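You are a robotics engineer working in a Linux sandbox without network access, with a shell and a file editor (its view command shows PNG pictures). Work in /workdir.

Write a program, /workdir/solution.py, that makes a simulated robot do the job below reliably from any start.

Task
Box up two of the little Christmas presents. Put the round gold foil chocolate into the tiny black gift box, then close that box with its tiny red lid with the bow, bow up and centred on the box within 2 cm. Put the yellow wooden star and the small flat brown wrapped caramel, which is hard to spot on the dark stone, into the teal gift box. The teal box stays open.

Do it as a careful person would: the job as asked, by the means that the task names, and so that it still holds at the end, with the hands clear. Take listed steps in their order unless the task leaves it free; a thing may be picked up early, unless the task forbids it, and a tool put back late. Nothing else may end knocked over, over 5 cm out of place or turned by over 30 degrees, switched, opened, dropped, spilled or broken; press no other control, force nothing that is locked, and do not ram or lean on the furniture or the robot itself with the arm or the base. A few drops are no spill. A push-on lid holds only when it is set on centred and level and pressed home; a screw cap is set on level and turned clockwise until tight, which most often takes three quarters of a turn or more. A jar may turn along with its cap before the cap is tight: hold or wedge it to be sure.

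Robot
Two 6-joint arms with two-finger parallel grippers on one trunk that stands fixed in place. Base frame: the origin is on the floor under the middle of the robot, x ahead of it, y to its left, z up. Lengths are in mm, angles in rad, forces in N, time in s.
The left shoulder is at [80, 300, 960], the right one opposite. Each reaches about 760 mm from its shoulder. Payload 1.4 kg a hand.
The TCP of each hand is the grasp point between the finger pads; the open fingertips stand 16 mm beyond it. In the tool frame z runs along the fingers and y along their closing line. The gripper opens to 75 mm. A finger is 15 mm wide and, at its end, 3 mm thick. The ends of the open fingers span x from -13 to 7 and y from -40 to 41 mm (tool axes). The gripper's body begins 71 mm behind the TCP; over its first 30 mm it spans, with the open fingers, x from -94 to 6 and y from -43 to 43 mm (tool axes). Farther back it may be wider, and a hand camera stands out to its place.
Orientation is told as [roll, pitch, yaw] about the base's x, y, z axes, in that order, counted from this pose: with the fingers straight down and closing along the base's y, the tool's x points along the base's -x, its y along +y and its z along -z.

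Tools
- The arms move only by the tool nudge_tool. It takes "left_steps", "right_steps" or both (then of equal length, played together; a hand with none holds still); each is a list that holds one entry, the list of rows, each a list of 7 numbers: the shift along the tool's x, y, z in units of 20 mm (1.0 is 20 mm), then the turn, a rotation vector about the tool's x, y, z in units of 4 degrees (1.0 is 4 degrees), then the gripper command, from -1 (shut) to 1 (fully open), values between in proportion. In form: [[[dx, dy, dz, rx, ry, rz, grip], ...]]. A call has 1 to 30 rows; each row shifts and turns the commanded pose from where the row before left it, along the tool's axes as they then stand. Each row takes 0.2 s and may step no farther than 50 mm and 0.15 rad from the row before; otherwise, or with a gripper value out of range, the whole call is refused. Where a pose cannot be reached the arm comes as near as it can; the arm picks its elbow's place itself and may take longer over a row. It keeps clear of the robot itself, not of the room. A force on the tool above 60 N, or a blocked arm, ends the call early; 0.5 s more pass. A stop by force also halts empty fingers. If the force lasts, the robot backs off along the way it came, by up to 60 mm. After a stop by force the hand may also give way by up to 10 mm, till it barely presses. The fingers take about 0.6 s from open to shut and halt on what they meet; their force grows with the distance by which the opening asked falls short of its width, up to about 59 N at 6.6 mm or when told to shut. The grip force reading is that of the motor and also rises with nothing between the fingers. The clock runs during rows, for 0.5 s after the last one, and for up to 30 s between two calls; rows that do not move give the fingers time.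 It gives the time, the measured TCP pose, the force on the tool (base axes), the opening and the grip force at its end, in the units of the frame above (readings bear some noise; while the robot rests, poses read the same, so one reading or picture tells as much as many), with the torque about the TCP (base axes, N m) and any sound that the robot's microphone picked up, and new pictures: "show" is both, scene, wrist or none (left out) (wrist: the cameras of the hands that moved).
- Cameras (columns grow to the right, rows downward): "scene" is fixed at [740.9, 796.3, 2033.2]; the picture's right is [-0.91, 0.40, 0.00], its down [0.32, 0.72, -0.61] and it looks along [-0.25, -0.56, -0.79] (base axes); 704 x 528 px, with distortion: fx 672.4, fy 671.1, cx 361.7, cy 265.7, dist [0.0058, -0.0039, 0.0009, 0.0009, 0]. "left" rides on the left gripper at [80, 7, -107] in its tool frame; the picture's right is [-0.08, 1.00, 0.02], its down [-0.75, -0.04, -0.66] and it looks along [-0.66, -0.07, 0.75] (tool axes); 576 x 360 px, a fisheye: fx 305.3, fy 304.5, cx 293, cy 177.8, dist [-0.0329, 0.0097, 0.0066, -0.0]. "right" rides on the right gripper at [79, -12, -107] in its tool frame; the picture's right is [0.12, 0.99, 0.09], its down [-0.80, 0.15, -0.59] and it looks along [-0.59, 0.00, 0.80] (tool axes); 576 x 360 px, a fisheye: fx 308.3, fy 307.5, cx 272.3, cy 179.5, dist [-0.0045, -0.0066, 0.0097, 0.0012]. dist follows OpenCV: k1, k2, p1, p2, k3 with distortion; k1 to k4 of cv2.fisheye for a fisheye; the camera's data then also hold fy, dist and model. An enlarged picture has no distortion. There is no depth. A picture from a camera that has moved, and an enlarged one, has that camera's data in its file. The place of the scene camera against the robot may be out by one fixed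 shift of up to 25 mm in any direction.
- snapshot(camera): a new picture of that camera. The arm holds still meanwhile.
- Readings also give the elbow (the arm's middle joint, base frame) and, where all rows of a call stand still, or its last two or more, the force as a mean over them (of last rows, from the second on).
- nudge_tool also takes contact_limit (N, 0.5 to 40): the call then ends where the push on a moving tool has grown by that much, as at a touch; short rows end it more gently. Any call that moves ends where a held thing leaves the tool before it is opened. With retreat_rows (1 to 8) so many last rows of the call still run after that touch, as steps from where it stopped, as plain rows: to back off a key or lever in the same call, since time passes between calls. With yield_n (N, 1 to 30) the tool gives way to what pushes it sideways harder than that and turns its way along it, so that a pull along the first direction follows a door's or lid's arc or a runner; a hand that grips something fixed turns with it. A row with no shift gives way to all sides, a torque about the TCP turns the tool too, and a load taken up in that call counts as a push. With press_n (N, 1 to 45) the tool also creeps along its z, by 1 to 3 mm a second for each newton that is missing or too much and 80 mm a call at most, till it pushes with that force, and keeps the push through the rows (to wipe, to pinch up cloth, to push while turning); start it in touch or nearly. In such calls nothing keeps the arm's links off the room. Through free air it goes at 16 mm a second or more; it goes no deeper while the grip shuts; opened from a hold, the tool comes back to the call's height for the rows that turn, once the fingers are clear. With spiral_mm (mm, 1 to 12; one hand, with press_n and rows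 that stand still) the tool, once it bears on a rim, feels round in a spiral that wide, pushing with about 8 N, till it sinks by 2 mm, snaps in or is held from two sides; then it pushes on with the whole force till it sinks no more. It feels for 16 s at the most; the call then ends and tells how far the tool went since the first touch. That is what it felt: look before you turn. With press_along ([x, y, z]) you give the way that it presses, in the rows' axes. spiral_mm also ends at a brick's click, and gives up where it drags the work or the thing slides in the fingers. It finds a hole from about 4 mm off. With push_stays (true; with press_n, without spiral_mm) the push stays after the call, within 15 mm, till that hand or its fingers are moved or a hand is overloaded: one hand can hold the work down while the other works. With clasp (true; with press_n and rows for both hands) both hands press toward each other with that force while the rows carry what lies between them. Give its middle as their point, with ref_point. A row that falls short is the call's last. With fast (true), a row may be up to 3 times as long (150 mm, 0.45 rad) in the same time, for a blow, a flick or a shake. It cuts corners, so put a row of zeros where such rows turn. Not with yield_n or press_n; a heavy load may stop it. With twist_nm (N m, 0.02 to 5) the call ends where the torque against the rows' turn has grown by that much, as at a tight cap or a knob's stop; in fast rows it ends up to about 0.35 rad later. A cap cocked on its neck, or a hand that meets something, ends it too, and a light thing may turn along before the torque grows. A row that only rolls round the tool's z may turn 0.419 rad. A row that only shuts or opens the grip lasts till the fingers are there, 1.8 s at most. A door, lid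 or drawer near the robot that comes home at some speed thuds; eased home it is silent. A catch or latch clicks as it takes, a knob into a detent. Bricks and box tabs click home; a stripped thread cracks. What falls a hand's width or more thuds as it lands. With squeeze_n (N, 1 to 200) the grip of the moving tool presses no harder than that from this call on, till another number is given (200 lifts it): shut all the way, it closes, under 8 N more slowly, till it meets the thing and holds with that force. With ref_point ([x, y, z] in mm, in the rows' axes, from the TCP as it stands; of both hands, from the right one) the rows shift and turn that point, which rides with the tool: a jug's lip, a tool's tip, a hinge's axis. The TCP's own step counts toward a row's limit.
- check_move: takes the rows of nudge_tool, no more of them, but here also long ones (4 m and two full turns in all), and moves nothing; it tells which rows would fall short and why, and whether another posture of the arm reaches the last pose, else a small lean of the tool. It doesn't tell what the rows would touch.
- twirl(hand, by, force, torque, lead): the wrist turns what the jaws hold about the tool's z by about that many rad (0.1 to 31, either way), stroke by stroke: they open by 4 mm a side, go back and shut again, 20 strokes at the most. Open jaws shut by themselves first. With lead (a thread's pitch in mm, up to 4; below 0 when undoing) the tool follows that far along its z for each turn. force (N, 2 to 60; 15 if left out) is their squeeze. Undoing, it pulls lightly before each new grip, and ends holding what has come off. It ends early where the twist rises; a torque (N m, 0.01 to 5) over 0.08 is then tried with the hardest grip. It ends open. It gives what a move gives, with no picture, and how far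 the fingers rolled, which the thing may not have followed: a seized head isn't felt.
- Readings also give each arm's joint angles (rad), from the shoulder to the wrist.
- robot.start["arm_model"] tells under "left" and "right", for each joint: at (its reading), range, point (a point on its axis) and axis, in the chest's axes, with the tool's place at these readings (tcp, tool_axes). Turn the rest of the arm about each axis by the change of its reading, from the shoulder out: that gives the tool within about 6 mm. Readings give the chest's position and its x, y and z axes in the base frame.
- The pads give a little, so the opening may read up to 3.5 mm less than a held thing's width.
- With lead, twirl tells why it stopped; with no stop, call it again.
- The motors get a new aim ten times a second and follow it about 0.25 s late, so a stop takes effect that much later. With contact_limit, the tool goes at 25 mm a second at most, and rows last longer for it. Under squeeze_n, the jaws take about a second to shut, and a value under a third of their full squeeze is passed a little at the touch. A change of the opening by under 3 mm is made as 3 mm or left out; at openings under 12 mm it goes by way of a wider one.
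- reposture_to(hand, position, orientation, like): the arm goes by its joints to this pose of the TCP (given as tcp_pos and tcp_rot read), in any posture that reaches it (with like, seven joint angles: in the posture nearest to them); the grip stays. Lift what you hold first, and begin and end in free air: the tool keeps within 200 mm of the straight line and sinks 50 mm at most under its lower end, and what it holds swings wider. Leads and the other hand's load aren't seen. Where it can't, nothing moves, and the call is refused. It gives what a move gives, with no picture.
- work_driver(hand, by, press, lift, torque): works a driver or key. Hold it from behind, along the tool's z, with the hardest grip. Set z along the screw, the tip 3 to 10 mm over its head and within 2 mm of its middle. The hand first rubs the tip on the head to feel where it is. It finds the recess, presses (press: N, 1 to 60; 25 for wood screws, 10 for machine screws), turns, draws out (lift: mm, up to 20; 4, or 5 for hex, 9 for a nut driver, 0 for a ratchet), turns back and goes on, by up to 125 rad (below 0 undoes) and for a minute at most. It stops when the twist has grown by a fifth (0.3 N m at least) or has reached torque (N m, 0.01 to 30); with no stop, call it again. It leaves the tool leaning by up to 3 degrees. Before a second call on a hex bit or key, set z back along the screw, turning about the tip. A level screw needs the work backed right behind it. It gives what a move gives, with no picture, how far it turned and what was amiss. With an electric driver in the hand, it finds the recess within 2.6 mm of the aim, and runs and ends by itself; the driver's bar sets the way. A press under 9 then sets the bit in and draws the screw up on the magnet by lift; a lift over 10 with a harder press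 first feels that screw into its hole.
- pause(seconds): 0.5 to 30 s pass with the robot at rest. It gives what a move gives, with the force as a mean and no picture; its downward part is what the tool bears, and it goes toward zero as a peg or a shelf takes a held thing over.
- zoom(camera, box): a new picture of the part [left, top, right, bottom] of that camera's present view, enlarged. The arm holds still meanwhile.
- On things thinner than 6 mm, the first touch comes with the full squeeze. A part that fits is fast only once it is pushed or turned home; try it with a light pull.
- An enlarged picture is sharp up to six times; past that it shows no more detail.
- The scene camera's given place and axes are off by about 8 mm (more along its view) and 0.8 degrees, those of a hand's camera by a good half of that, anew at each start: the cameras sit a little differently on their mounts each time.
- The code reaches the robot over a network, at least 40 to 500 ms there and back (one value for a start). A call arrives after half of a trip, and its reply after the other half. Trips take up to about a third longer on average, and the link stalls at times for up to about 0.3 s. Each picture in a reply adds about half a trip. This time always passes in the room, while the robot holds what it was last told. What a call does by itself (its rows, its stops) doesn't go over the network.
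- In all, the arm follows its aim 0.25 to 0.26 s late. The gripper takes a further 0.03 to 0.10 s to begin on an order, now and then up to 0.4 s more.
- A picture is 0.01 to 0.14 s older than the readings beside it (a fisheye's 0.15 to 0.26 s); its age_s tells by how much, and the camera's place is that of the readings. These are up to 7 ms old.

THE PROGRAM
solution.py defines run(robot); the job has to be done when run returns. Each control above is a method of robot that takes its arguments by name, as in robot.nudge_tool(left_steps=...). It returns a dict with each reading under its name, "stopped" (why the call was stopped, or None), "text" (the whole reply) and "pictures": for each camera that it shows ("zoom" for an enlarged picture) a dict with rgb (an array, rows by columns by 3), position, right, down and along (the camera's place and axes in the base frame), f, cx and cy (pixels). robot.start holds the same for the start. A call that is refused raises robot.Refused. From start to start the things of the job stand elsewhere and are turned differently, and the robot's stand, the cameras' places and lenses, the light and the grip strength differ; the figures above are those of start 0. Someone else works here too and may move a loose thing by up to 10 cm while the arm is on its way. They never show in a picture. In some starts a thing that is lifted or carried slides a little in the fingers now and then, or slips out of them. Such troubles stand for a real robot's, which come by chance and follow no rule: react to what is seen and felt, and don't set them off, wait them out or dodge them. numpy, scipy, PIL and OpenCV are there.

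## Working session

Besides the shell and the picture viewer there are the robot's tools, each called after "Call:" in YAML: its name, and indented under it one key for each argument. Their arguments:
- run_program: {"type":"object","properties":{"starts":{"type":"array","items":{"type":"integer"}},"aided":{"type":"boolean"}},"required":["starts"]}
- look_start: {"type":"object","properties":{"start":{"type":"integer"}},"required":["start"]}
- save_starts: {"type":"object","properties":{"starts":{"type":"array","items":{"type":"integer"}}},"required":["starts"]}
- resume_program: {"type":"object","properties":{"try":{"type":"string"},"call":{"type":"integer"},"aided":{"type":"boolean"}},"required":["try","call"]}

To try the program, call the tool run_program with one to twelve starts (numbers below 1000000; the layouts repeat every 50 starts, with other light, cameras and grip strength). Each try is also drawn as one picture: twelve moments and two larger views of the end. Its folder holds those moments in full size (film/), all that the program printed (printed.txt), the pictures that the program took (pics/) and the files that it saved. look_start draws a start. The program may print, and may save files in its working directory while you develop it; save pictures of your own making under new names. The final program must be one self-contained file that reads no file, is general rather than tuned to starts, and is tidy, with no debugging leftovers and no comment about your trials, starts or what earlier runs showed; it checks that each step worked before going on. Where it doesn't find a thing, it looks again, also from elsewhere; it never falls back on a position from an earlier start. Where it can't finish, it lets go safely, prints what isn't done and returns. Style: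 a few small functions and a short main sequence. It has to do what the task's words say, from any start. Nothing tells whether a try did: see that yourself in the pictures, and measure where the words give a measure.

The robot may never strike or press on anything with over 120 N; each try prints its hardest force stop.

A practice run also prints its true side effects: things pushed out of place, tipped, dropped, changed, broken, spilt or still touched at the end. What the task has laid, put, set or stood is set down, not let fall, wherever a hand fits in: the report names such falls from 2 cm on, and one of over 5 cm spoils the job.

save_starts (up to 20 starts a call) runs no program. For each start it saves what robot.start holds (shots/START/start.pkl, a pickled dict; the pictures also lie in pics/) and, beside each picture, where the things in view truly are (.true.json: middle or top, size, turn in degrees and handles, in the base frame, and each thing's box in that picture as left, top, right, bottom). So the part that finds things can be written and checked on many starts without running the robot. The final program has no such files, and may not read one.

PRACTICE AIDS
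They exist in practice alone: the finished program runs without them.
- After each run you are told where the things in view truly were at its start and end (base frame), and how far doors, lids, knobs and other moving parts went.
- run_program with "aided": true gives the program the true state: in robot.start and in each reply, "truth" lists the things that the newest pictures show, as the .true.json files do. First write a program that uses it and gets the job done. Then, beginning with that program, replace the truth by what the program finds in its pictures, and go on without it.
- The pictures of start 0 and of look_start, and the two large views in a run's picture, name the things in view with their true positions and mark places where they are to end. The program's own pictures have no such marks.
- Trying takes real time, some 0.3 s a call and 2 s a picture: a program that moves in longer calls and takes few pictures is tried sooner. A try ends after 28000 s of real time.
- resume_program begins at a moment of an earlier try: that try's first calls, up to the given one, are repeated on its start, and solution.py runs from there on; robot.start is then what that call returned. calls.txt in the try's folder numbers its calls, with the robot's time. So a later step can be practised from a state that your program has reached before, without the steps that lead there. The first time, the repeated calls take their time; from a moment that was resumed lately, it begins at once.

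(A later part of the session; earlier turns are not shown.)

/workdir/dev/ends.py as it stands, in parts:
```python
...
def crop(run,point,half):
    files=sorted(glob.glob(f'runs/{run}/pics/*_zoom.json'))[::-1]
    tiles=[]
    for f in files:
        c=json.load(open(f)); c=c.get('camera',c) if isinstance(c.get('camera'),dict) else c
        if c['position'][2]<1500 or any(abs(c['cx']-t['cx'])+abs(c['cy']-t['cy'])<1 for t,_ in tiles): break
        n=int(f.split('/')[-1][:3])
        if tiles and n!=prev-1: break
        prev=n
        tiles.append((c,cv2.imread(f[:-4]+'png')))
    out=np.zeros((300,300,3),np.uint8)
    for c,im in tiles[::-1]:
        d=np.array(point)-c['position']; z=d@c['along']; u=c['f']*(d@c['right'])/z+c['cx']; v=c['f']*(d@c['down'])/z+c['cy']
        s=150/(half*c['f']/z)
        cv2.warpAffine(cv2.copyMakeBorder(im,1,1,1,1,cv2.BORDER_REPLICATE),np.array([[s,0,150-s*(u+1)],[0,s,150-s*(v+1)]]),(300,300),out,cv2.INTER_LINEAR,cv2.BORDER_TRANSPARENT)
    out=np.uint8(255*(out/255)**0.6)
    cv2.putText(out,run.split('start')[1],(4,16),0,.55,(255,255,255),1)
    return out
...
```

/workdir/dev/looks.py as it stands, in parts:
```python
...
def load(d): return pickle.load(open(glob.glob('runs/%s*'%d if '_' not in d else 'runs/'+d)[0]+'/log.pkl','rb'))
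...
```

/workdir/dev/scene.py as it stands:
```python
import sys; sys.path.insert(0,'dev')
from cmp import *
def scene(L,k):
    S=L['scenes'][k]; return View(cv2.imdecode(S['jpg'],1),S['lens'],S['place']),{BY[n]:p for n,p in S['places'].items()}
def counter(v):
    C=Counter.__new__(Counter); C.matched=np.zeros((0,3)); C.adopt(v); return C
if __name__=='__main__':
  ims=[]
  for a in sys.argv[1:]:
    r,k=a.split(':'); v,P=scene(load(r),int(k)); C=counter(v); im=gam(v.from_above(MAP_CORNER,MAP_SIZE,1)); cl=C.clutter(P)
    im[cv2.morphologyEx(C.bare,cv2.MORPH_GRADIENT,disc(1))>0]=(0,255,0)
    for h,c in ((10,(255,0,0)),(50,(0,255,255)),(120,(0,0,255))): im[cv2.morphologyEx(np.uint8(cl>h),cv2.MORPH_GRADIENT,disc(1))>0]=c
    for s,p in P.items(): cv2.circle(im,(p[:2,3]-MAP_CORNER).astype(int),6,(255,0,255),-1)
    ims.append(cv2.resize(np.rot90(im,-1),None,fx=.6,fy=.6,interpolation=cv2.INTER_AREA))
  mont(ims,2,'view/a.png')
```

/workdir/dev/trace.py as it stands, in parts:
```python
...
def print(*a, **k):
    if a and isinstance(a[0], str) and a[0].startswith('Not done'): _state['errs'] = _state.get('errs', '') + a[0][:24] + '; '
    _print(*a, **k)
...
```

View /workdir/view/ends085b.png

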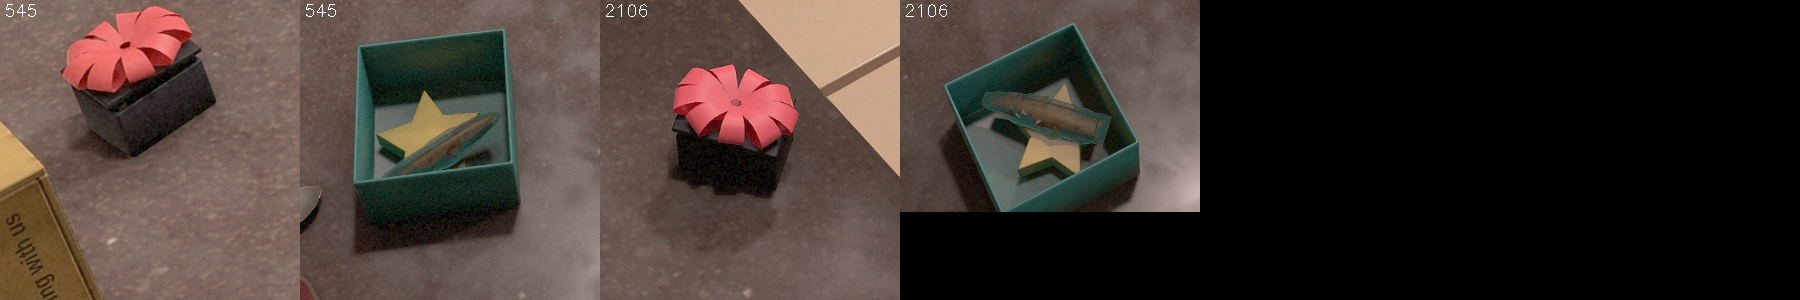

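Call:
run_program:
  starts: [4022,4118,4210,4323,4445,4508,4636,4709,4840,4949,5027,5102]

```text
start 4022: the program ran to its end; ended at 388 s after 283 calls; force stops 0; side effects: none; picture: runs/086_start4022/film.png
truly, at the start (base frame, mm): foil chocolate middle [562.0, -88.0, 911.0], turned -82.0 degrees; small gift box middle [506.0, -119.0, 915.0], turned 87.0 degrees; lid with a bow middle [590.0, -250.0, 912.0], turned 21.0 degrees; wooden star middle [696.0, 254.0, 910.0], turned -8.0 degrees; gift box middle [759.0, 118.0, 933.0], turned 90.0 degrees; wrapped caramel middle [603.0, 59.0, 911.0], turned 120.0 degrees; box lid middle [553.0, -626.0, 923.0], turned -61.0 degrees; front packing tape middle [748.0, -252.0, 987.0], turned -97.0 degrees
truly, at the end (base frame, mm): foil chocolate middle [506.0, -119.0, 915.0], turned -105.0 degrees; small gift box middle [506.0, -119.0, 915.0], turned 87.0 degrees; lid with a bow middle [506.0, -118.0, 936.0], turned 87.0 degrees; wooden star middle [755.0, 122.0, 914.0], turned -3.0 degrees; gift box middle [759.0, 118.0, 933.0], turned 90.0 degrees; wrapped caramel middle [760.0, 114.0, 931.0], turned 104.0 degrees; box lid middle [553.0, -626.0, 923.0], turned -61.0 degrees
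truly, parts that move: top kitchen chest drawer slides from 0 (shut) to 585 (open) mm: 0 at the start, 0 to 0 on the way, 0 at the end; second kitchen chest drawer slides from 0 (shut) to 585 (open) mm: 0 at the start, 0 to 0 on the way, 0 at the end

start 4118: the program ran to its end; ended at 513 s after 379 calls; force stops 0; side effects: none; picture: runs/086_start4118/film.png
truly, at the start (base frame, mm): foil chocolate middle [616.0, 96.0, 923.0], turned -103.0 degrees; small gift box middle [524.0, -42.0, 928.0], turned 74.0 degrees; lid with a bow middle [536.0, 260.0, 924.0], turned 177.0 degrees; wooden star middle [648.0, -329.0, 923.0], turned -24.0 degrees; gift box middle [718.0, 260.0, 946.0], turned 150.0 degrees; wrapped caramel middle [516.0, 91.0, 924.0], turned 157.0 degrees; box lid middle [632.0, -557.0, 936.0], turned -147.0 degrees; front packing tape middle [763.0, -233.0, 1000.0], turned -88.0 degrees; mug middle [784.0, 373.0, 964.0], turned -88.0 degrees; teaspoon middle [846.0, 205.0, 920.0], turned -154.0 degrees; top kitchen chest drawer middle [764.0, 65.0, 782.0], slid to 0.0 (shut 0.0, open 585.0)
truly, at the end (base frame, mm): foil chocolate middle [524.0, -40.0, 927.0], turned -93.0 degrees; small gift box middle [524.0, -41.0, 928.0], turned 74.0 degrees; lid with a bow middle [524.0, -41.0, 949.0], turned 74.0 degrees; wooden star middle [719.0, 258.0, 927.0], turned 90.0 degrees; gift box middle [719.0, 260.0, 946.0], turned 150.0 degrees; wrapped caramel middle [727.0, 271.0, 944.0], turned 88.0 degrees
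truly, parts that move: top kitchen chest drawer slides from 0 (shut) to 585 (open) mm: 0 at the start, 0 to 0 on the way, 0 at the end; second kitchen chest drawer slides from 0 (shut) to 585 (open) mm: 0 at the start, 0 to 0 on the way, 0 at the end

start 4210: the program ran to its end; ended at 353 s after 241 calls; force stops 0; side effects: none; picture: runs/086_start4210/film.png
truly, at the start (base frame, mm): foil chocolate middle [496.0, 6.0, 920.0], turned 29.0 degrees; small gift box middle [625.0, -299.0, 925.0], turned -151.0 degrees; lid with a bow middle [593.0, -217.0, 921.0], turned -66.0 degrees; wooden star middle [507.0, 322.0, 919.0], turned 68.0 degrees; gift box middle [566.0, 180.0, 942.0], turned -145.0 degrees; wrapped caramel middle [569.0, -49.0, 921.0], turned -173.0 degrees; mug middle [756.0, 273.0, 960.0], turned -107.0 degrees; front packing tape middle [720.0, -318.0, 996.0], turned -91.0 degrees
truly, at the end (base frame, mm): foil chocolate middle [623.0, -301.0, 924.0], turned -114.0 degrees; small gift box middle [624.0, -298.0, 925.0], turned -150.0 degrees; lid with a bow middle [624.0, -299.0, 948.0], turned -143.0 degrees; wooden star middle [554.0, 184.0, 923.0], turned 72.0 degrees; gift box middle [565.0, 180.0, 942.0], turned -144.0 degrees; wrapped caramel middle [570.0, 177.0, 941.0], turned 142.0 degrees
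truly, parts that move: top kitchen chest drawer slides from 0 (shut) to 585 (open) mm: 0 at the start, 0 to 0 on the way, 0 at the end; second kitchen chest drawer slides from 0 (shut) to 585 (open) mm: 0 at the start, 0 to 0 on the way, 0 at the end

start 4323: the program ran to its end; ended at 659 s after 359 calls; force stops 0; side effects: none; picture: runs/086_start4323/film.png
truly, at the start (base frame, mm): foil chocolate middle [428.0, -356.0, 927.0], turned 114.0 degrees; small gift box middle [645.0, -123.0, 931.0], turned 60.0 degrees; lid with a bow middle [556.0, 314.0, 928.0], turned -86.0 degrees; wooden star middle [510.0, -355.0, 926.0], turned 95.0 degrees; gift box middle [668.0, 110.0, 949.0], turned 92.0 degrees; wrapped caramel middle [614.0, -26.0, 927.0], turned 5.0 degrees; box lid middle [487.0, -781.0, 939.0], turned -37.0 degrees; mug middle [707.0, 257.0, 967.0], turned -101.0 degrees; front packing tape middle [638.0, -398.0, 1003.0], turned -96.0 degrees
truly, at the end (base frame, mm): small gift box middle [645.0, -123.0, 931.0], turned 60.0 degrees; lid with a bow middle [645.0, -123.0, 952.0], turned -120.0 degrees; wooden star middle [672.0, 105.0, 930.0], turned -156.0 degrees; gift box middle [669.0, 112.0, 949.0], turned 92.0 degrees; wrapped caramel middle [672.0, 112.0, 947.0], turned -116.0 degrees; box lid middle [487.0, -781.0, 939.0], turned -37.0 degrees; front packing tape middle [638.0, -398.0, 1003.0], turned -96.0 degrees
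truly, parts that move: top kitchen chest drawer slides from 0 (shut) to 585 (open) mm: 0 at the start, 0 to 0 on the way, 0 at the end; second kitchen chest drawer slides from 0 (shut) to 585 (open) mm: 0 at the start, 0 to 0 on the way, 0 at the end

start 4445: the program ran to its end; ended at 343 s after 233 calls; force stops 0; side effects: none; picture: runs/086_start4445/film.png
truly, at the start (base frame, mm): foil chocolate middle [543.0, -170.0, 914.0], turned -172.0 degrees; small gift box middle [661.0, -415.0, 919.0], turned 1.0 degrees; lid with a bow middle [613.0, -151.0, 915.0], turned 163.0 degrees; wooden star middle [519.0, 382.0, 913.0], turned -173.0 degrees; gift box middle [733.0, 114.0, 936.0], turned 145.0 degrees; wrapped caramel middle [522.0, 230.0, 915.0], turned 35.0 degrees; mug middle [721.0, 344.0, 954.0], turned -64.0 degrees; front packing tape middle [751.0, -310.0, 990.0], turned -88.0 degrees; marker pen middle [803.0, -111.0, 914.0], turned -98.0 degrees
truly, at the end (base frame, mm): foil chocolate middle [662.0, -413.0, 918.0], turned 128.0 degrees; small gift box middle [661.0, -416.0, 919.0], turned 1.0 degrees; lid with a bow middle [662.0, -416.0, 940.0], turned -179.0 degrees; wooden star middle [744.0, 109.0, 917.0], turned -134.0 degrees; gift box middle [733.0, 114.0, 936.0], turned 145.0 degrees; wrapped caramel middle [742.0, 123.0, 935.0], turned 76.0 degrees
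truly, parts that move: top kitchen chest drawer slides from 0 (shut) to 585 (open) mm: 0 at the start, 0 to 0 on the way, 0 at the end; second kitchen chest drawer slides from 0 (shut) to 585 (open) mm: 0 at the start, 0 to 0 on the way, 0 at the end

start 4508: the program ran to its end; ended at 806 s after 461 calls; force stops 0; side effects: none; picture: runs/086_start4508/film.png
truly, at the start (base frame, mm): foil chocolate middle [501.0, -145.0, 916.0], turned -64.0 degrees; small gift box middle [496.0, -301.0, 921.0], turned 163.0 degrees; lid with a bow middle [485.0, 329.0, 917.0], turned -137.0 degrees; wooden star middle [423.0, -242.0, 915.0], turned 37.0 degrees; gift box middle [494.0, 214.0, 938.0], turned -21.0 degrees; wrapped caramel middle [427.0, 77.0, 917.0], turned 1.0 degrees; front packing tape middle [624.0, -326.0, 992.0], turned -89.0 degrees; marker pen middle [677.0, -127.0, 916.0], turned -99.0 degrees; mug middle [600.0, 328.0, 956.0], turned -165.0 degrees; top kitchen chest drawer middle [629.0, -29.0, 775.0], slid to 0.0 (shut 0.0, open 585.0); box lid middle [470.0, -646.0, 928.0], turned -135.0 degrees; marker cap middle [729.0, -136.0, 915.0], turned -99.0 degrees
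truly, at the end (base frame, mm): foil chocolate middle [498.0, -302.0, 920.0], turned -51.0 degrees; small gift box middle [496.0, -301.0, 921.0], turned 163.0 degrees; lid with a bow middle [485.0, 329.0, 917.0], turned -137.0 degrees; wooden star middle [490.0, 215.0, 919.0], turned 80.0 degrees; gift box middle [494.0, 214.0, 938.0], turned -21.0 degrees; wrapped caramel middle [495.0, 214.0, 937.0], turned 132.0 degrees; box lid middle [470.0, -646.0, 928.0], turned -135.0 degrees
truly, parts that move: top kitchen chest drawer slides from 0 (shut) to 585 (open) mm: 0 at the start, 0 to 0 on the way, 0 at the end; second kitchen chest drawer slides from 0 (shut) to 585 (open) mm: 0 at the start, 0 to 0 on the way, 0 at the end; filter tap handle turns from 0 (shut) to 90 (open) degrees: -0 at the start, -0 to -0 on the way, -0 at the end
Not done: the lid is not on the black box.

start 4636: the program ran to its end; ended at 380 s after 263 calls; force stops 0; side effects: none; picture: runs/086_start4636/film.png
truly, at the start (base frame, mm): foil chocolate middle [592.0, -66.0, 913.0], turned 165.0 degrees; small gift box middle [489.0, 10.0, 918.0], turned -87.0 degrees; lid with a bow middle [461.0, 381.0, 914.0], turned -60.0 degrees; wooden star middle [490.0, -294.0, 912.0], turned -47.0 degrees; gift box middle [516.0, 255.0, 935.0], turned 31.0 degrees; wrapped caramel middle [584.0, 104.0, 914.0], turned -162.0 degrees; box lid middle [464.0, -587.0, 925.0], turned -84.0 degrees; front packing tape middle [635.0, -286.0, 989.0], turned -94.0 degrees; mug middle [694.0, 391.0, 954.0], turned -152.0 degrees; teaspoon middle [751.0, 188.0, 908.0], turned -150.0 degrees; marker pen middle [705.0, -92.0, 913.0], turned -104.0 degrees
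truly, at the end (base frame, mm): foil chocolate middle [492.0, 9.0, 917.0], turned 157.0 degrees; small gift box middle [489.0, 10.0, 918.0], turned -87.0 degrees; lid with a bow middle [489.0, 11.0, 941.0], turned -87.0 degrees; wooden star middle [462.0, 238.0, 916.0], turned -58.0 degrees; gift box middle [457.0, 236.0, 935.0], turned 32.0 degrees; wrapped caramel middle [455.0, 236.0, 934.0], turned -82.0 degrees; box lid middle [464.0, -587.0, 925.0], turned -84.0 degrees
truly, parts that move: top kitchen chest drawer slides from 0 (shut) to 585 (open) mm: 0 at the start, 0 to 0 on the way, 0 at the end; second kitchen chest drawer slides from 0 (shut) to 585 (open) mm: 0 at the start, 0 to 0 on the way, 0 at the end

start 4709: the program ran to its end; ended at 656 s after 437 calls; force stops 0; side effects: none; picture: runs/086_start4709/film.png
truly, at the start (base frame, mm): foil chocolate middle [530.0, -28.0, 925.0], turned -8.0 degrees; small gift box middle [525.0, -146.0, 930.0], turned 61.0 degrees; lid with a bow middle [615.0, -416.0, 926.0], turned 40.0 degrees; wooden star middle [638.0, 358.0, 924.0], turned -129.0 degrees; gift box middle [606.0, 216.0, 947.0], turned 13.0 degrees; wrapped caramel middle [514.0, 62.0, 926.0], turned 105.0 degrees; front packing tape middle [758.0, -312.0, 1001.0], turned -89.0 degrees; mug middle [760.0, 285.0, 966.0], turned -129.0 degrees; box lid middle [590.0, -685.0, 937.0], turned -97.0 degrees; marker pen middle [811.0, -112.0, 925.0], turned -99.0 degrees
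truly, at the end (base frame, mm): foil chocolate middle [526.0, -145.0, 929.0], turned -46.0 degrees; small gift box middle [525.0, -146.0, 930.0], turned 61.0 degrees; lid with a bow middle [525.0, -146.0, 953.0], turned 62.0 degrees; wooden star middle [547.0, 244.0, 928.0], turned -117.0 degrees; gift box middle [546.0, 246.0, 947.0], turned 16.0 degrees; wrapped caramel middle [569.0, 129.0, 928.0], turned -87.0 degrees
truly, parts that move: top kitchen chest drawer slides from 0 (shut) to 585 (open) mm: 0 at the start, 0 to 0 on the way, 0 at the end; second kitchen chest drawer slides from 0 (shut) to 585 (open) mm: 0 at the start, 0 to 0 on the way, 0 at the end; filter tap handle turns from 0 (shut) to 90 (open) degrees: -0 at the start, -0 to -0 on the way, -0 at the end
Setback: the caramel has left the fingers
Not done: the caramel is not in the teal box.

start 4840: the program ran to its end; ended at 584 s after 359 calls; force stops 0; side effects: none; picture: runs/086_start4840/film.png
truly, at the start (base frame, mm): foil chocolate middle [534.0, -227.0, 920.0], turned 39.0 degrees; small gift box middle [524.0, 259.0, 924.0], turned 147.0 degrees; lid with a bow middle [711.0, -235.0, 921.0], turned -9.0 degrees; wooden star middle [720.0, -397.0, 919.0], turned -35.0 degrees; gift box middle [569.0, 145.0, 942.0], turned 167.0 degrees; wrapped caramel middle [527.0, -39.0, 920.0], turned 8.0 degrees; front packing tape middle [786.0, -358.0, 996.0], turned -84.0 degrees; mug middle [729.0, 275.0, 960.0], turned -132.0 degrees; marker pen middle [823.0, -155.0, 920.0], turned -94.0 degrees; top kitchen chest drawer middle [766.0, -61.0, 779.0], slid to 0.0 (shut 0.0, open 585.0)
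truly, at the end (base frame, mm): foil chocolate middle [523.0, 258.0, 924.0], turned 105.0 degrees; small gift box middle [524.0, 259.0, 924.0], turned 147.0 degrees; lid with a bow middle [526.0, 260.0, 948.0], turned -31.0 degrees; wooden star middle [613.0, 85.0, 923.0], turned 57.0 degrees; gift box middle [615.0, 85.0, 942.0], turned 166.0 degrees; wrapped caramel middle [614.0, 85.0, 940.0], turned -46.0 degrees
truly, parts that move: top kitchen chest drawer slides from 0 (shut) to 585 (open) mm: 0 at the start, 0 to 0 on the way, 0 at the end; second kitchen chest drawer slides from 0 (shut) to 585 (open) mm: 0 at the start, 0 to 0 on the way, 0 at the end

start 4949: the program ran to its end; ended at 380 s after 265 calls; force stops 0; side effects: none; picture: runs/086_start4949/film.png
truly, at the start (base frame, mm): foil chocolate middle [414.0, -108.0, 923.0], turned 157.0 degrees; small gift box middle [511.0, -62.0, 928.0], turned 73.0 degrees; lid with a bow middle [435.0, 163.0, 924.0], turned 107.0 degrees; wooden star middle [471.0, -385.0, 922.0], turned 97.0 degrees; gift box middle [610.0, 85.0, 945.0], turned -167.0 degrees; wrapped caramel middle [474.0, 51.0, 924.0], turned 94.0 degrees; front packing tape middle [654.0, -353.0, 999.0], turned -85.0 degrees; marker pen middle [697.0, -151.0, 923.0], turned -95.0 degrees; mug middle [605.0, 264.0, 963.0], turned -89.0 degrees; top kitchen chest drawer middle [642.0, -56.0, 782.0], slid to 0.0 (shut 0.0, open 585.0)
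truly, at the end (base frame, mm): foil chocolate middle [513.0, -63.0, 927.0], turned -174.0 degrees; small gift box middle [512.0, -62.0, 928.0], turned 73.0 degrees; lid with a bow middle [512.0, -62.0, 951.0], turned 77.0 degrees; wooden star middle [600.0, 89.0, 926.0], turned 66.0 degrees; gift box middle [610.0, 85.0, 945.0], turned -167.0 degrees; wrapped caramel middle [608.0, 84.0, 944.0], turned 75.0 degrees
truly, parts that move: top kitchen chest drawer slides from 0 (shut) to 585 (open) mm: 0 at the start, 0 to 0 on the way, 0 at the end; second kitchen chest drawer slides from 0 (shut) to 585 (open) mm: 0 at the start, 0 to 0 on the way, 0 at the end

start 5027: the program ran to its end; ended at 462 s after 254 calls; force stops 0; side effects: none; picture: runs/086_start5027/film.png
truly, at the start (base frame, mm): foil chocolate middle [580.0, -50.0, 912.0], turned 132.0 degrees; small gift box middle [594.0, -413.0, 916.0], turned 90.0 degrees; lid with a bow middle [634.0, -305.0, 913.0], turned 65.0 degrees; wooden star middle [534.0, 343.0, 911.0], turned -29.0 degrees; gift box middle [653.0, 120.0, 934.0], turned 2.0 degrees; wrapped caramel middle [556.0, 133.0, 912.0], turned -11.0 degrees; mug middle [767.0, 275.0, 952.0], turned -127.0 degrees; front packing tape middle [763.0, -374.0, 988.0], turned -91.0 degrees; marker pen middle [824.0, -177.0, 912.0], turned -101.0 degrees
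truly, at the end (base frame, mm): foil chocolate middle [593.0, -413.0, 916.0], turned 114.0 degrees; small gift box middle [594.0, -413.0, 916.0], turned 90.0 degrees; lid with a bow middle [593.0, -413.0, 937.0], turned 90.0 degrees; wooden star middle [664.0, 18.0, 915.0], turned 1.0 degrees; gift box middle [668.0, 23.0, 934.0], turned 2.0 degrees; wrapped caramel middle [667.0, 43.0, 932.0], turned -40.0 degrees
truly, parts that move: top kitchen chest drawer slides from 0 (shut) to 585 (open) mm: 0 at the start, 0 to 0 on the way, 0 at the end; second kitchen chest drawer slides from 0 (shut) to 585 (open) mm: 0 at the start, 0 to 0 on the way, 0 at the end

start 5102: the program ran to its end; ended at 410 s after 262 calls; force stops 0; side effects: none; picture: runs/086_start5102/film.png
truly, at the start (base frame, mm): foil chocolate middle [488.0, -154.0, 925.0], turned 132.0 degrees; small gift box middle [495.0, -269.0, 930.0], turned 74.0 degrees; lid with a bow middle [582.0, -159.0, 926.0], turned -53.0 degrees; wooden star middle [677.0, 332.0, 924.0], turned -57.0 degrees; gift box middle [556.0, 210.0, 947.0], turned -34.0 degrees; wrapped caramel middle [587.0, -28.0, 926.0], turned 101.0 degrees; front packing tape middle [709.0, -320.0, 1001.0], turned -93.0 degrees; mug middle [798.0, 255.0, 965.0], turned -140.0 degrees; box lid middle [580.0, -636.0, 937.0], turned -88.0 degrees; teaspoon middle [823.0, 127.0, 920.0], turned -147.0 degrees
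truly, at the end (base frame, mm): foil chocolate middle [493.0, -270.0, 929.0], turned 109.0 degrees; small gift box middle [494.0, -269.0, 930.0], turned 74.0 degrees; lid with a bow middle [495.0, -271.0, 953.0], turned -109.0 degrees; wooden star middle [591.0, 164.0, 928.0], turned -82.0 degrees; gift box middle [588.0, 163.0, 947.0], turned -34.0 degrees; wrapped caramel middle [580.0, 168.0, 946.0], turned 121.0 degrees; box lid middle [580.0, -636.0, 937.0], turned -88.0 degrees
truly, parts that move: top kitchen chest drawer slides from 0 (shut) to 585 (open) mm: 0 at the start, 0 to 0 on the way, 0 at the end; second kitchen chest drawer slides from 0 (shut) to 585 (open) mm: 0 at the start, 0 to 0 on the way, 0 at the end; filter tap handle turns from 0 (shut) to 90 (open) degrees: -0 at the start, -0 to -0 on the way, -0 at the end
```

```bash
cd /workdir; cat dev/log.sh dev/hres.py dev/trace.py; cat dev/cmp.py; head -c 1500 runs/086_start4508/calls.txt
```

```text
#!/bin/sh
# usage: dev/log.sh RUN from to   (call numbers)
cut -c1-200 /workdir/runs/$1/printed.txt | grep -v "^ *$" | grep -v "area \|    search\|^Setback\|best_seat" | sed -e 's/ 0.0 y/ y/g; s/ t0\]/]/g' | awk -v a=$2 -v b=$3 '/^#[0-9]+ /{n=substr($1,2)+0} n>=a && n<=b'
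# usage: hres.py RUN scene_index PACKED,..  -> solution.py for resume_program with the state of that survey
import sys; sys.path.insert(0,'dev')
from scene import *
L=load(sys.argv[1]); S=L['scenes'][int(sys.argv[2])]; C=S['colours']
src=''.join(open(f).read() for f in sorted(glob.glob('dev/parts/p*')))
h='''

def run(robot):
    class R:
        def __getattr__(s,n): return getattr(robot,n)
    r=R(); r.start={**robot.pause(seconds=0.5),'pictures':robot.snapshot(camera='scene')['pictures']}
    BY={s.name:s for s in (*BOX_OF,TEAL_BOX,BLACK_BOX)}
    bench = Bench(r); bench.calibrate()
    bench.colours={BY[n]:np.array(c) for n,c in %r.items()}
    bench.places={BY[n]:np.array(c) for n,c in %r.items()}
    bench.backgrounds=dict.fromkeys(bench.colours,replace(bench.counter.view,rgb=0*bench.counter.view.rgb))
    bench.packed={%s}; bench.moves=dict.fromkeys(BOX_OF,3)
    bench.survey()
    for thing in iter(bench.next_thing, None):
        bench.advance(thing)
    for thing, box in BOX_OF.items():
        if thing not in bench.packed: print('Not done', thing.name)
''' % ({n:c.tolist() for n,c in C.items()},{n:p.tolist() for n,p in S['places'].items()},sys.argv[3])
open('solution.py','w').write(src+h+open('dev/trace.py').read())


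# ======== dev tracing
import pickle, time as _time, traceback
np.set_printoptions(suppress=True, precision=1, linewidth=170)
CLOSE = False
LOG = {'looks': [], 'scenes': []}
_state = {'tag': '', 'truth': {}, 'n': 0, 'reply': None}
def _short(a):
    if isinstance(a, (Shape, Hand)): return a.name
    if isinstance(a, np.ndarray) and a.shape == (4, 4): return '[%.1f %.1f %.1f y%.0f t%.0f]' % (*a[:3, 3], np.degrees(heading(a)), np.degrees(np.arccos(min(1, abs(a[2, 2])))))
    if isinstance(a, (bool, np.bool_)) or a is None: return str(a)
    if isinstance(a, (float, int, np.floating)): return '%.3g' % a
    if isinstance(a, (tuple, list)): return '(' + ' '.join(_short(x) for x in a[:5]) + ')'
    return '.'
def _wrap(owner, name, before=False):
    f = getattr(owner, name, None) if owner else globals().get(name)
    if f is None: return
    def g(*a, **k):
        if before: _state['tag'] = name; print('#%d' % _state['n'], name, ' '.join(map(_short, a)))
        r = f(*a, **k)
        if not before: print('   ', name, ' '.join(map(_short, a)), '->', _short(r))
        return r
    setattr(owner, name, g) if owner else globals().update({name: g})
for _n in 'unblock drag pick stage seat release touch_down take_stock recover look_around set_aside'.split(): _wrap(Bench, _n, True)
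for _n in 'best_seat'.split(): _wrap(Bench, _n)
_wrap(None, 'plan_move')
_search = search
def search(view, shape, *a, **k):
    r = _search(view, shape, *a, **k); print('    search', shape.name, _short(r[:2])); return r
_area = area_of
def area_of(c, *a):
    r = _area(c, *a); print('      area', c, r); return r
_cf = Bench.confirm; _show = showing
_un = unchanged
def unchanged(*a):
    r = _state['shown'] = _un(*a); return r
def _c(b, h, v, s):
    w = _show([v], s, b.places[s]); _state['shown'] = []
    try: _cf(b, h, v, s)
    finally: print('    confirm', s.name, _short(_state['shown']), 'wrist %.2f' % w)
Bench.confirm = _c
_lo = Bench.locate
def _loc(b, s):
    r = _lo(b, s); print('located', [(e[0].name[0], len(e[3][1])) for e in r]); return r
Bench.locate = _loc
_wrap(None, 'oversize')
_in = Bench.inspect
def _i(b, h, g):
    old = h.hold; _in(b, h, g)
    if h.hold is not old: print('    SLID', h.load.name, h.hold[:3, 3] - old[:3, 3])
Bench.inspect = _i
_reg = Counter.track
def _r(s, v, *a, **k):
    r = _reg(s, v, *a, **k); _state['reg'] = (len(r[1]), step_between(v.place, r[0].place)[:3]) if r else None; return r
Counter.track = _r
_glance = Hand.glance
def _g(h):
    v = _glance(h)
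    LOG['looks'].append(dict(tag=_state['tag'], n=_state['n'], hand=h.name, jpg=cv2.imencode('.png', v.rgb)[1], lens=v.lens, eye=v.place, gap=h.gap, joints=h.joints, place=h.place,
                             load=h.load and h.load.name, hold=h.hold.copy(), truth=dict(_state['truth'])))
    return v
Hand.glance = _g
_look = Bench.look
def _l(b, h, *a, **k):
    v = _look(b, h, *a, **k); LOG['looks'][-1].update(place=h.place, places={s.name: p for s, p in b.places.items()})
    if h.load and CLOSE:
        c = b.counter.close_up(h.place); LOG['looks'][-1]['close'] = dict(jpg=cv2.imencode('.png', c.rgb)[1], lens=c.lens, place=c.place)
    print('      look%d' % (len(LOG['looks']) - 1), _short(h.place), 'reg', *(_state['reg'] or ['NONE'])); return v
Bench.look = _l
_grip = Hand.grip
def _gr(h, o, **k):
    _grip(h, o, **k); print('    grip %.1f -> gap %.1f force %.1f' % (o, h.gap, _state['reply'][h.name + '_grip_force']), _short(h.place))
Hand.grip = _gr
_me = mount_error; _ms = []
def mount_error(*a): _ms.append(_me(*a)); return _ms[-1]
_ff = Hand.find_fingers
def _f(h): _ff(h); print('mount', h.name, h.mount[:3, 3], 'off', norm(np.reshape(_ms[-15:], (5, 3, 3)).sum(1) - h.mount[:3, 3], axis=1))
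Hand.find_fingers = _f
_ts = Bench.take_stock
def _t(b, *a, **k):
    try: return _ts(b, *a, **k)
    finally:
        v = b.counter.view; LOG['scenes'].append(dict(jpg=cv2.imencode('.png', v.rgb)[1], lens=v.lens, place=v.place, n=_state['n'], places={s.name: p for s, p in b.places.items()}, colours={s.name: c for s, c in b.colours.items()}))
        print('  stock', *[s.name + '*' * (s in b.packed) + _short(p) for s, p in b.places.items()])
Bench.take_stock = _t
_si = Setback.__init__
def _s(e, *a): _si(e, *a); print('SETBACK #%d' % _state['n'], *a); _state['backs'] = _state.get('backs', '') + '#%d %s; ' % (_state['n'], a[0][:60])
Setback.__init__ = _s
_at = Bench.attempt
def _a(b, step, *a):
    def f(*a):
        try: step(*a)
        except Setback: raise
        except Exception as e: traceback.print_exc(); _state['errs'] = _state.get('errs', '') + 'ERR %r; ' % str(e)[:80]; raise
    return _at(b, f, *a)
Bench.attempt = _a
_print = print
def print(*a, **k):
    if a and isinstance(a[0], str) and a[0].startswith('Not done'): _state['errs'] = _state.get('errs', '') + a[0][:24] + '; '
    _print(*a, **k)
class _Spy:
    def __init__(s, r): s._r = r
    def __getattr__(s, n):
        f = getattr(s._r, n)
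        if n in ('start', 'Refused'): return f
        def g(**k):
            r = f(**k); _state['n'] += 1
            if n == 'nudge_tool': _state['reply'] = r
            _state['truth'] = {t['name']: t for t in r.get('truth', [])}
            return r
        return g
_run = run
def run(robot):
    t0 = _time.time()
    try: _run(_Spy(robot))
    except Exception: traceback.print_exc(); print('CRASH')
    pickle.dump(LOG, open('log.pkl', 'wb')); print(' ' * 2560, _state.get('errs', ''), _state.get('backs', ''), 'real %.0f s cpu %.0f mb %d' % (_time.time() - t0, _time.process_time(), __import__('resource').getrusage(0).ru_maxrss >> 10))
import sys; sys.path.insert(0,'dev')
from looks import *
# per look with a load: believed load place vs truth (map frame from a fit of the first survey to the truth)
INV={s.name:n for n,s in NAMES.items()}
def frame(L):
    P=L['scenes'][0]['places']; A=[];B=[]
    for n in ('teal box','black box','chocolate','lid'):
        t=next((l['truth'][INV[n]] for l in L['looks'] if INV[n] in l['truth']),None)
        if t and n in P: A.append(P[n][:2,3]); B.append(t['centre'][:2])
    z=next(l['truth']['small gift box']['centre'][2] for l in L['looks'] if 'small gift box' in l['truth'])-13.5
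    M,_=cv2.estimateAffinePartial2D(np.float32(B),np.float32(A),ransacReprojThreshold=5)
    return lambda c:np.r_[M@np.r_[c[:2],1],c[2]-z]
if __name__=='__main__':
  L=load(sys.argv[1]); F=frame(L); n=sys.argv[2]
  for i,l in enumerate(L['looks']):
    if (l['load']==n or any(k['load']==n for k in L['looks'][max(i-2,0):i+2])) and INV[n] in l['truth']:
        t=l['truth'][INV[n]]; p=l['place']@l['hold'] if l['load'] else l['places'][n]; c=carry(p,[[0,0,BY[n].size[2]/2]])[0]
        b=l['truth'].get('small gift box')
        print(i,l['tag'][:5],'gap %.0f'%l['gap'],c,'err',F(t['centre'])-c,'yaw %.0f %.0f tilt %d'%(np.degrees(heading(p)),t['yaw'],t['tilt']),*(['box',F(b['centre'])[:2]-l['places']['black box'][:2,3],b['yaw']] if b and n in('lid','chocolate') else []))
1 1.1 s nudge_tool
2 5.4 s nudge_tool
3 5.6 s zoom
4 7.1 s nudge_tool
5 7.3 s zoom
6 8.8 s nudge_tool
7 9.0 s zoom
8 10.5 s nudge_tool
9 10.7 s zoom
10 12.2 s nudge_tool
11 12.4 s zoom
12 14.5 s nudge_tool
13 18.9 s nudge_tool
14 19.1 s zoom
15 20.5 s nudge_tool
16 20.8 s zoom
17 22.2 s nudge_tool
18 22.4 s zoom
19 23.9 s nudge_tool
20 24.2 s zoom
21 25.7 s nudge_tool
22 25.9 s zoom
23 26.4 s zoom
24 26.8 s zoom
25 27.2 s zoom
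26 27.5 s zoom
27 27.8 s zoom
28 28.2 s zoom
29 28.6 s zoom
30 28.9 s zoom
31 29.2 s zoom
32 29.6 s zoom
33 32.9 s nudge_tool
34 33.1 s zoom
35 35.2 s nudge_tool
36 35.4 s zoom
37 37.6 s nudge_tool
38 37.9 s zoom
39 42.9 s nudge_tool
40 45.9 s nudge_tool
41 46.1 s zoom
42 48.1 s nudge_tool
43 48.3 s zoom
44 50.6 s nudge_tool
45 50.8 s zoom
46 55.9 s nudge_tool
47 86.1 s zoom
48 86.4 s zoom
49 86.8 s zoom
50 87.1 s zoom
51 87.5 s zoom
52 87.8 s zoom
53 88.2 s zoom
54 88.5 s zoom
55 88.9 s zoom
56 89.2 s zoom
57 107.0 s nudge_tool
58 108.5 s nudge_tool
59 108.8 s zoom
60 111.1 s nudge_tool
61 111.3 s zoom
62 113.0 s nudge_tool
63 113.3 s zoom
64 115.0 s nudge_tool
65 115.2 s zoom
66 116.9 s nudge_tool
67 118.0 s nudge_tool
68 118.3 s zoom
69 120.5 s nudge_tool
70 123.6 s nudge_tool
71 125.6 s nudge_tool
72 125.8 s zoom
73 129.6 s nudge_tool
74 129.8 s zoom
75 131.9 s nudge_tool
76 132.2 s zoom
77 134.1 s nudge_tool
78 134.4 s zoom
79 136.3 s nudge_tool
80 137.6 s nudge_tool
81 138.8 s nudge_tool
82 139.9 s nudge_tool
83 141.1 s nudge_tool
84 143.5 s nudge
```

View /workdir/runs/086_start4508/film.png

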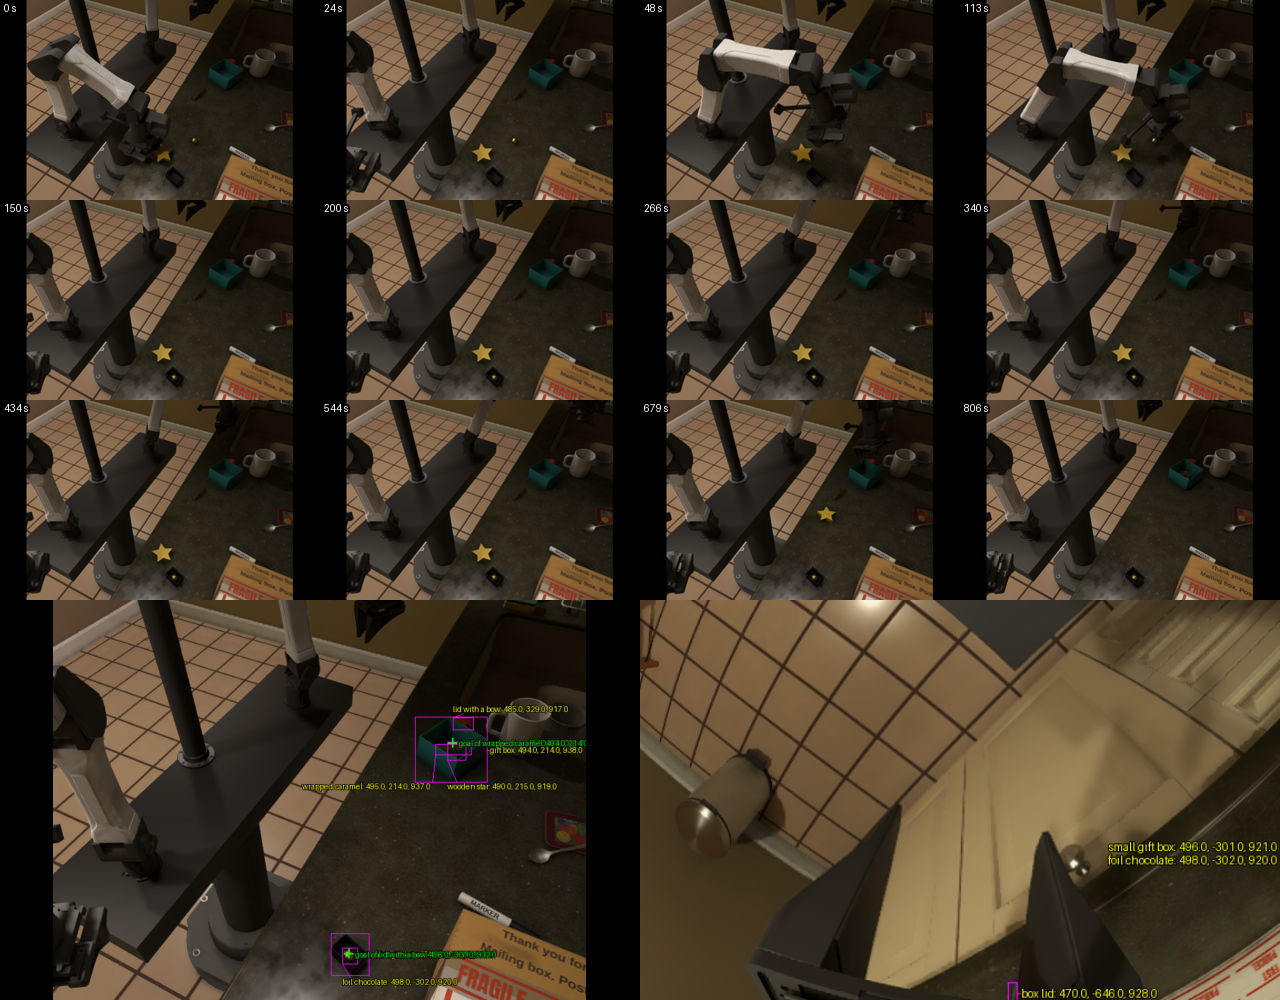

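View /workdir/runs/086_start4709/film.png

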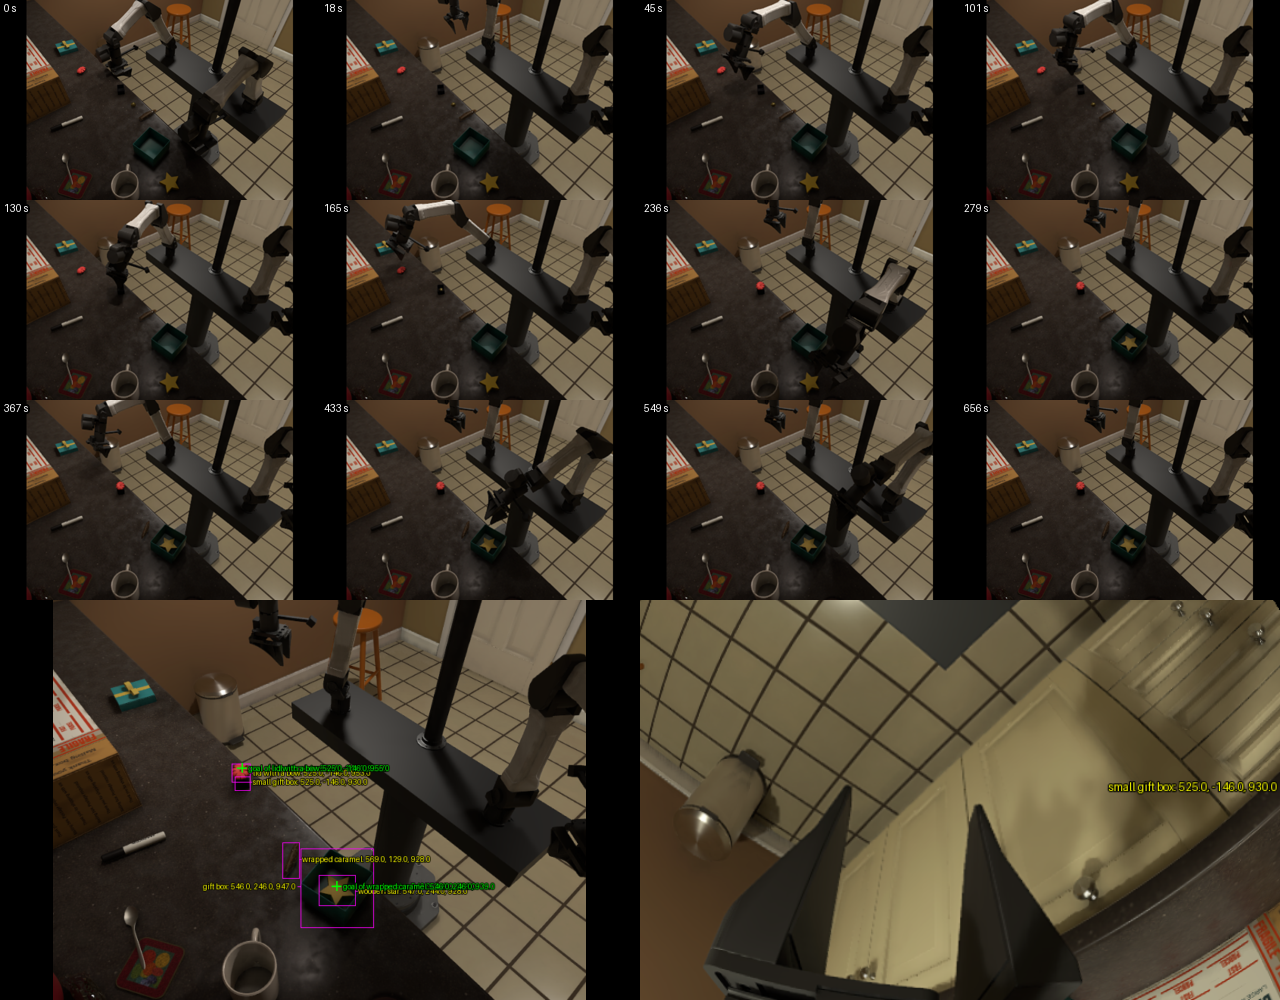

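```bash
cd /workdir && cat > dev/pics.py <<'E'
import sys,json,glob,cv2,numpy as np
run=sys.argv[1]
F=sorted(glob.glob(f'runs/{run}/pics/*_zoom.json'))
if len(sys.argv)==2:
    out=[]
    for f in F:
        c=json.load(open(f)); n=f.split('/')[-1][:3]
        if c['position'][2]>1500:
            if not out or out[-1][-1]!='S': out.append('\n'+n+'S')
        else: out.append('%s(%d,%d,%d)'%(n,*c['position']))
    print(' '.join(out))
else:
    ims=[]
    for n in sys.argv[2:]:
        im=cv2.imread(f'runs/{run}/pics/{int(n):03d}_zoom.png'); im=np.uint8(255*(im/255)**.6); im=cv2.resize(im,(int(450*im.shape[1]/im.shape[0]),450)); im=np.pad(im,((0,0),(0,600-im.shape[1]),(0,0))); cv2.putText(im,n,(4,20),0,.7,(255,255,255),2); ims.append(im)
    while len(ims)%3: ims.append(0*ims[0])
    cv2.imwrite('view/p.png',np.vstack([np.hstack(ims[i:i+3]) for i in range(0,len(ims),3)]))
E
python3 dev/pics.py 086_start4508 | cut -c1-260; python3 dev/pics.py 086_start4709 | cut -c1-260
```

```text
004(175,389,1116) 006(160,387,1116) 008(146,389,1116) 011(132,394,1116) 013(119,402,1116) 017(170,-390,1114) 019(155,-389,1114) 021(143,-392,1114) 024(129,-397,1114) 026(118,-405,1115) 
027S 039(336,361,1102) 042(351,239,1095) 044(371,140,1082) 048(339,-363,1101) 051(359,-243,1092) 053(378,-138,1085) 
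056S 070(444,-257,1049) 072(450,-250,1027) 075(451,-248,1022) 077(450,-249,1016) 080(451,-248,997) 085(449,-250,1028) 088(469,-415,1055) 090(470,-415,1054) 092(468,-414,1039) 
103S 116(685,235,1060) 
117S 119(699,231,1021) 122(696,232,1002) 124(696,231,1017) 126(695,229,1020) 
137S 150(685,232,1064) 
151S 153(695,229,1031) 155(694,229,1017) 
167S 180(689,227,1059) 
181S 183(690,229,1032) 185(692,228,1025) 
195S 209(685,230,1064) 
210S 212(696,227,1025) 214(694,228,1010) 
225S 238(687,235,1064) 
239S 241(695,229,1027) 243(694,230,1012) 
254S 267(687,232,1067) 
268S 270(696,228,1026) 272(695,228,1008) 
282S 295(689,230,1064) 
296S 298(691,229,1031) 300(696,228,1021) 302(695,228,1008) 
310S 322(688,231,1064) 
323S 325(693,228,1033) 327(693,228,1022) 
336S 349(688,230,1060) 
350S 352(693,229,1031) 354(693,228,1023) 
364S 376(336,-372,1045) 378(345,-368,1027) 380(348,-369,1016) 384(351,-371,995) 388(346,-372,1026) 390(323,-167,1018) 392(329,-160,1018) 394(331,-159,1009) 
405S 418(388,41,1035) 420(392,37,1010) 422(393,37,1003) 426(394,37,980) 430(393,38,1004) 432(375,237,1033) 
433S 435(375,238,1031) 437(378,240,1020) 
438S 461(455,194,1055) 
462S 465(459,191,1030) 467(461,187,1021) 
468S 472(466,187,995) 476(463,189,1028) 479(367,175,1075) 481(374,176,1072) 483(376,175,1061) 
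495S
004(169,390,1116) 006(155,389,1115) 008(141,393,1115) 010(128,399,1116) 013(117,407,1115) 017(172,-383,1112) 019(155,-383,1112) 021(141,-386,1112) 023(127,-393,1112) 026(114,-401,1112) 
027S 039(430,370,1066) 041(451,242,1059) 043(468,134,1049) 047(428,-368,1059) 050(450,-242,1050) 052(468,-138,1039) 
055S 069(396,-54,1033) 071(400,-49,1012) 074(398,-50,1005) 079(399,-49,983) 084(398,-50,1007) 087(400,-88,1036) 089(401,-92,1032) 091(402,-92,1022) 093(402,-92,1017) 096(401,-91,1013) 098(401,-90,1013) 100(401,-90,1012) 
110S 123(516,-316,1022) 125(525,-318,1005) 127(526,-319,998) 129(524,-319,992) 132(524,-321,988) 136(524,-322,971) 140(523,-322,987) 143(398,-85,1027) 145(398,-83,1023) 147(399,-82,1009) 152(396,-81,1019) 
157S 170(528,366,1013) 172(534,362,989) 174(534,361,979) 178(533,362,962) 183(532,362,983) 185(427,236,1038) 
186S 188(427,233,1037) 190(430,232,1022) 
191S 215(384,73,1037) 
216S 218(388,69,1019) 220(388,69,1010) 
221S 225(389,68,989) 230(387,69,1016) 233(423,314,1071) 
236S 249(453,44,1013) 
250S 252(456,49,994) 254(457,50,989) 
264S 277(408,290,1064) 
278S 280(416,286,1036) 282(419,285,1032) 
293S 305(411,289,1065) 
306S 309(418,284,1039) 311(419,284,1031) 
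319S 332(410,289,1064) 
333S 335(418,283,1037) 337(422,276,1030) 339(423,278,1030) 341(422,282,1029) 343(422,282,1029) 
353S 365(413,289,1067) 
366S 368(419,284,1038) 370(420,283,1034) 
379S 392(412,288,1065) 
393S 395(419,284,1040) 397(419,284,1033) 
405S 418(411,287,1065) 
419S 421(418,284,1040) 423(419,284,1035) 
431S 444(410,288,1066) 
445S 447(417,284,1040) 449(419,279,1027) 451(422,278,1031) 453(422,286,1028) 455(420,288,1028) 457(419,286,1027) 
465S
```

```bash
cd /workdir && python3 dev/pics.py 086_start4508 116 117 126 039 349 350 && cp view/p.png view/p1.png && python3 dev/pics.py 086_start4709 230 233 249 250 254 277 278 282 333
```

```text
Traceback (most recent call last):
  File "/workdir/dev/pics.py", line 15, in <module>
    im=cv2.imread(f'runs/{run}/pics/{int(n):03d}_zoom.png'); im=np.uint8(255*(im/255)**.6); im=cv2.resize(im,(int(450*im.shape[1]/im.shape[0]),450)); im=np.pad(im,((0,0),(0,600-im.shape[1]),(0,0))); cv2.putText(im,n,(4,20),0,.7,(255,255,255),2); ims.append(im)
                                                                                                                                                         ~~~~~~^^^^^^^^^^^^^^^^^^^^^^^^^^^^^^^^^^^^^^
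ValueError: index can't contain negative values
```

View /workdir/view/p1.png

```text
The path /workdir/view/p1.png does not exist. Please provide a valid path.
```

View /workdir/view/p.png

```text
The path /workdir/view/p.png does not exist. Please provide a valid path.
```

```bash
cd /workdir && sed -i 's/(int(450\*im.shape\[1\]\/im.shape\[0\]),450)/(min(600,int(450*im.shape[1]\/im.shape[0])),450)/' dev/pics.py && python3 dev/pics.py 086_start4508 116 117 126 039 349 350 && cp view/p.png view/p1.png && python3 dev/pics.py 086_start4709 230 233 249 250 254 277 278 282 333
```

```text
(no output)
```

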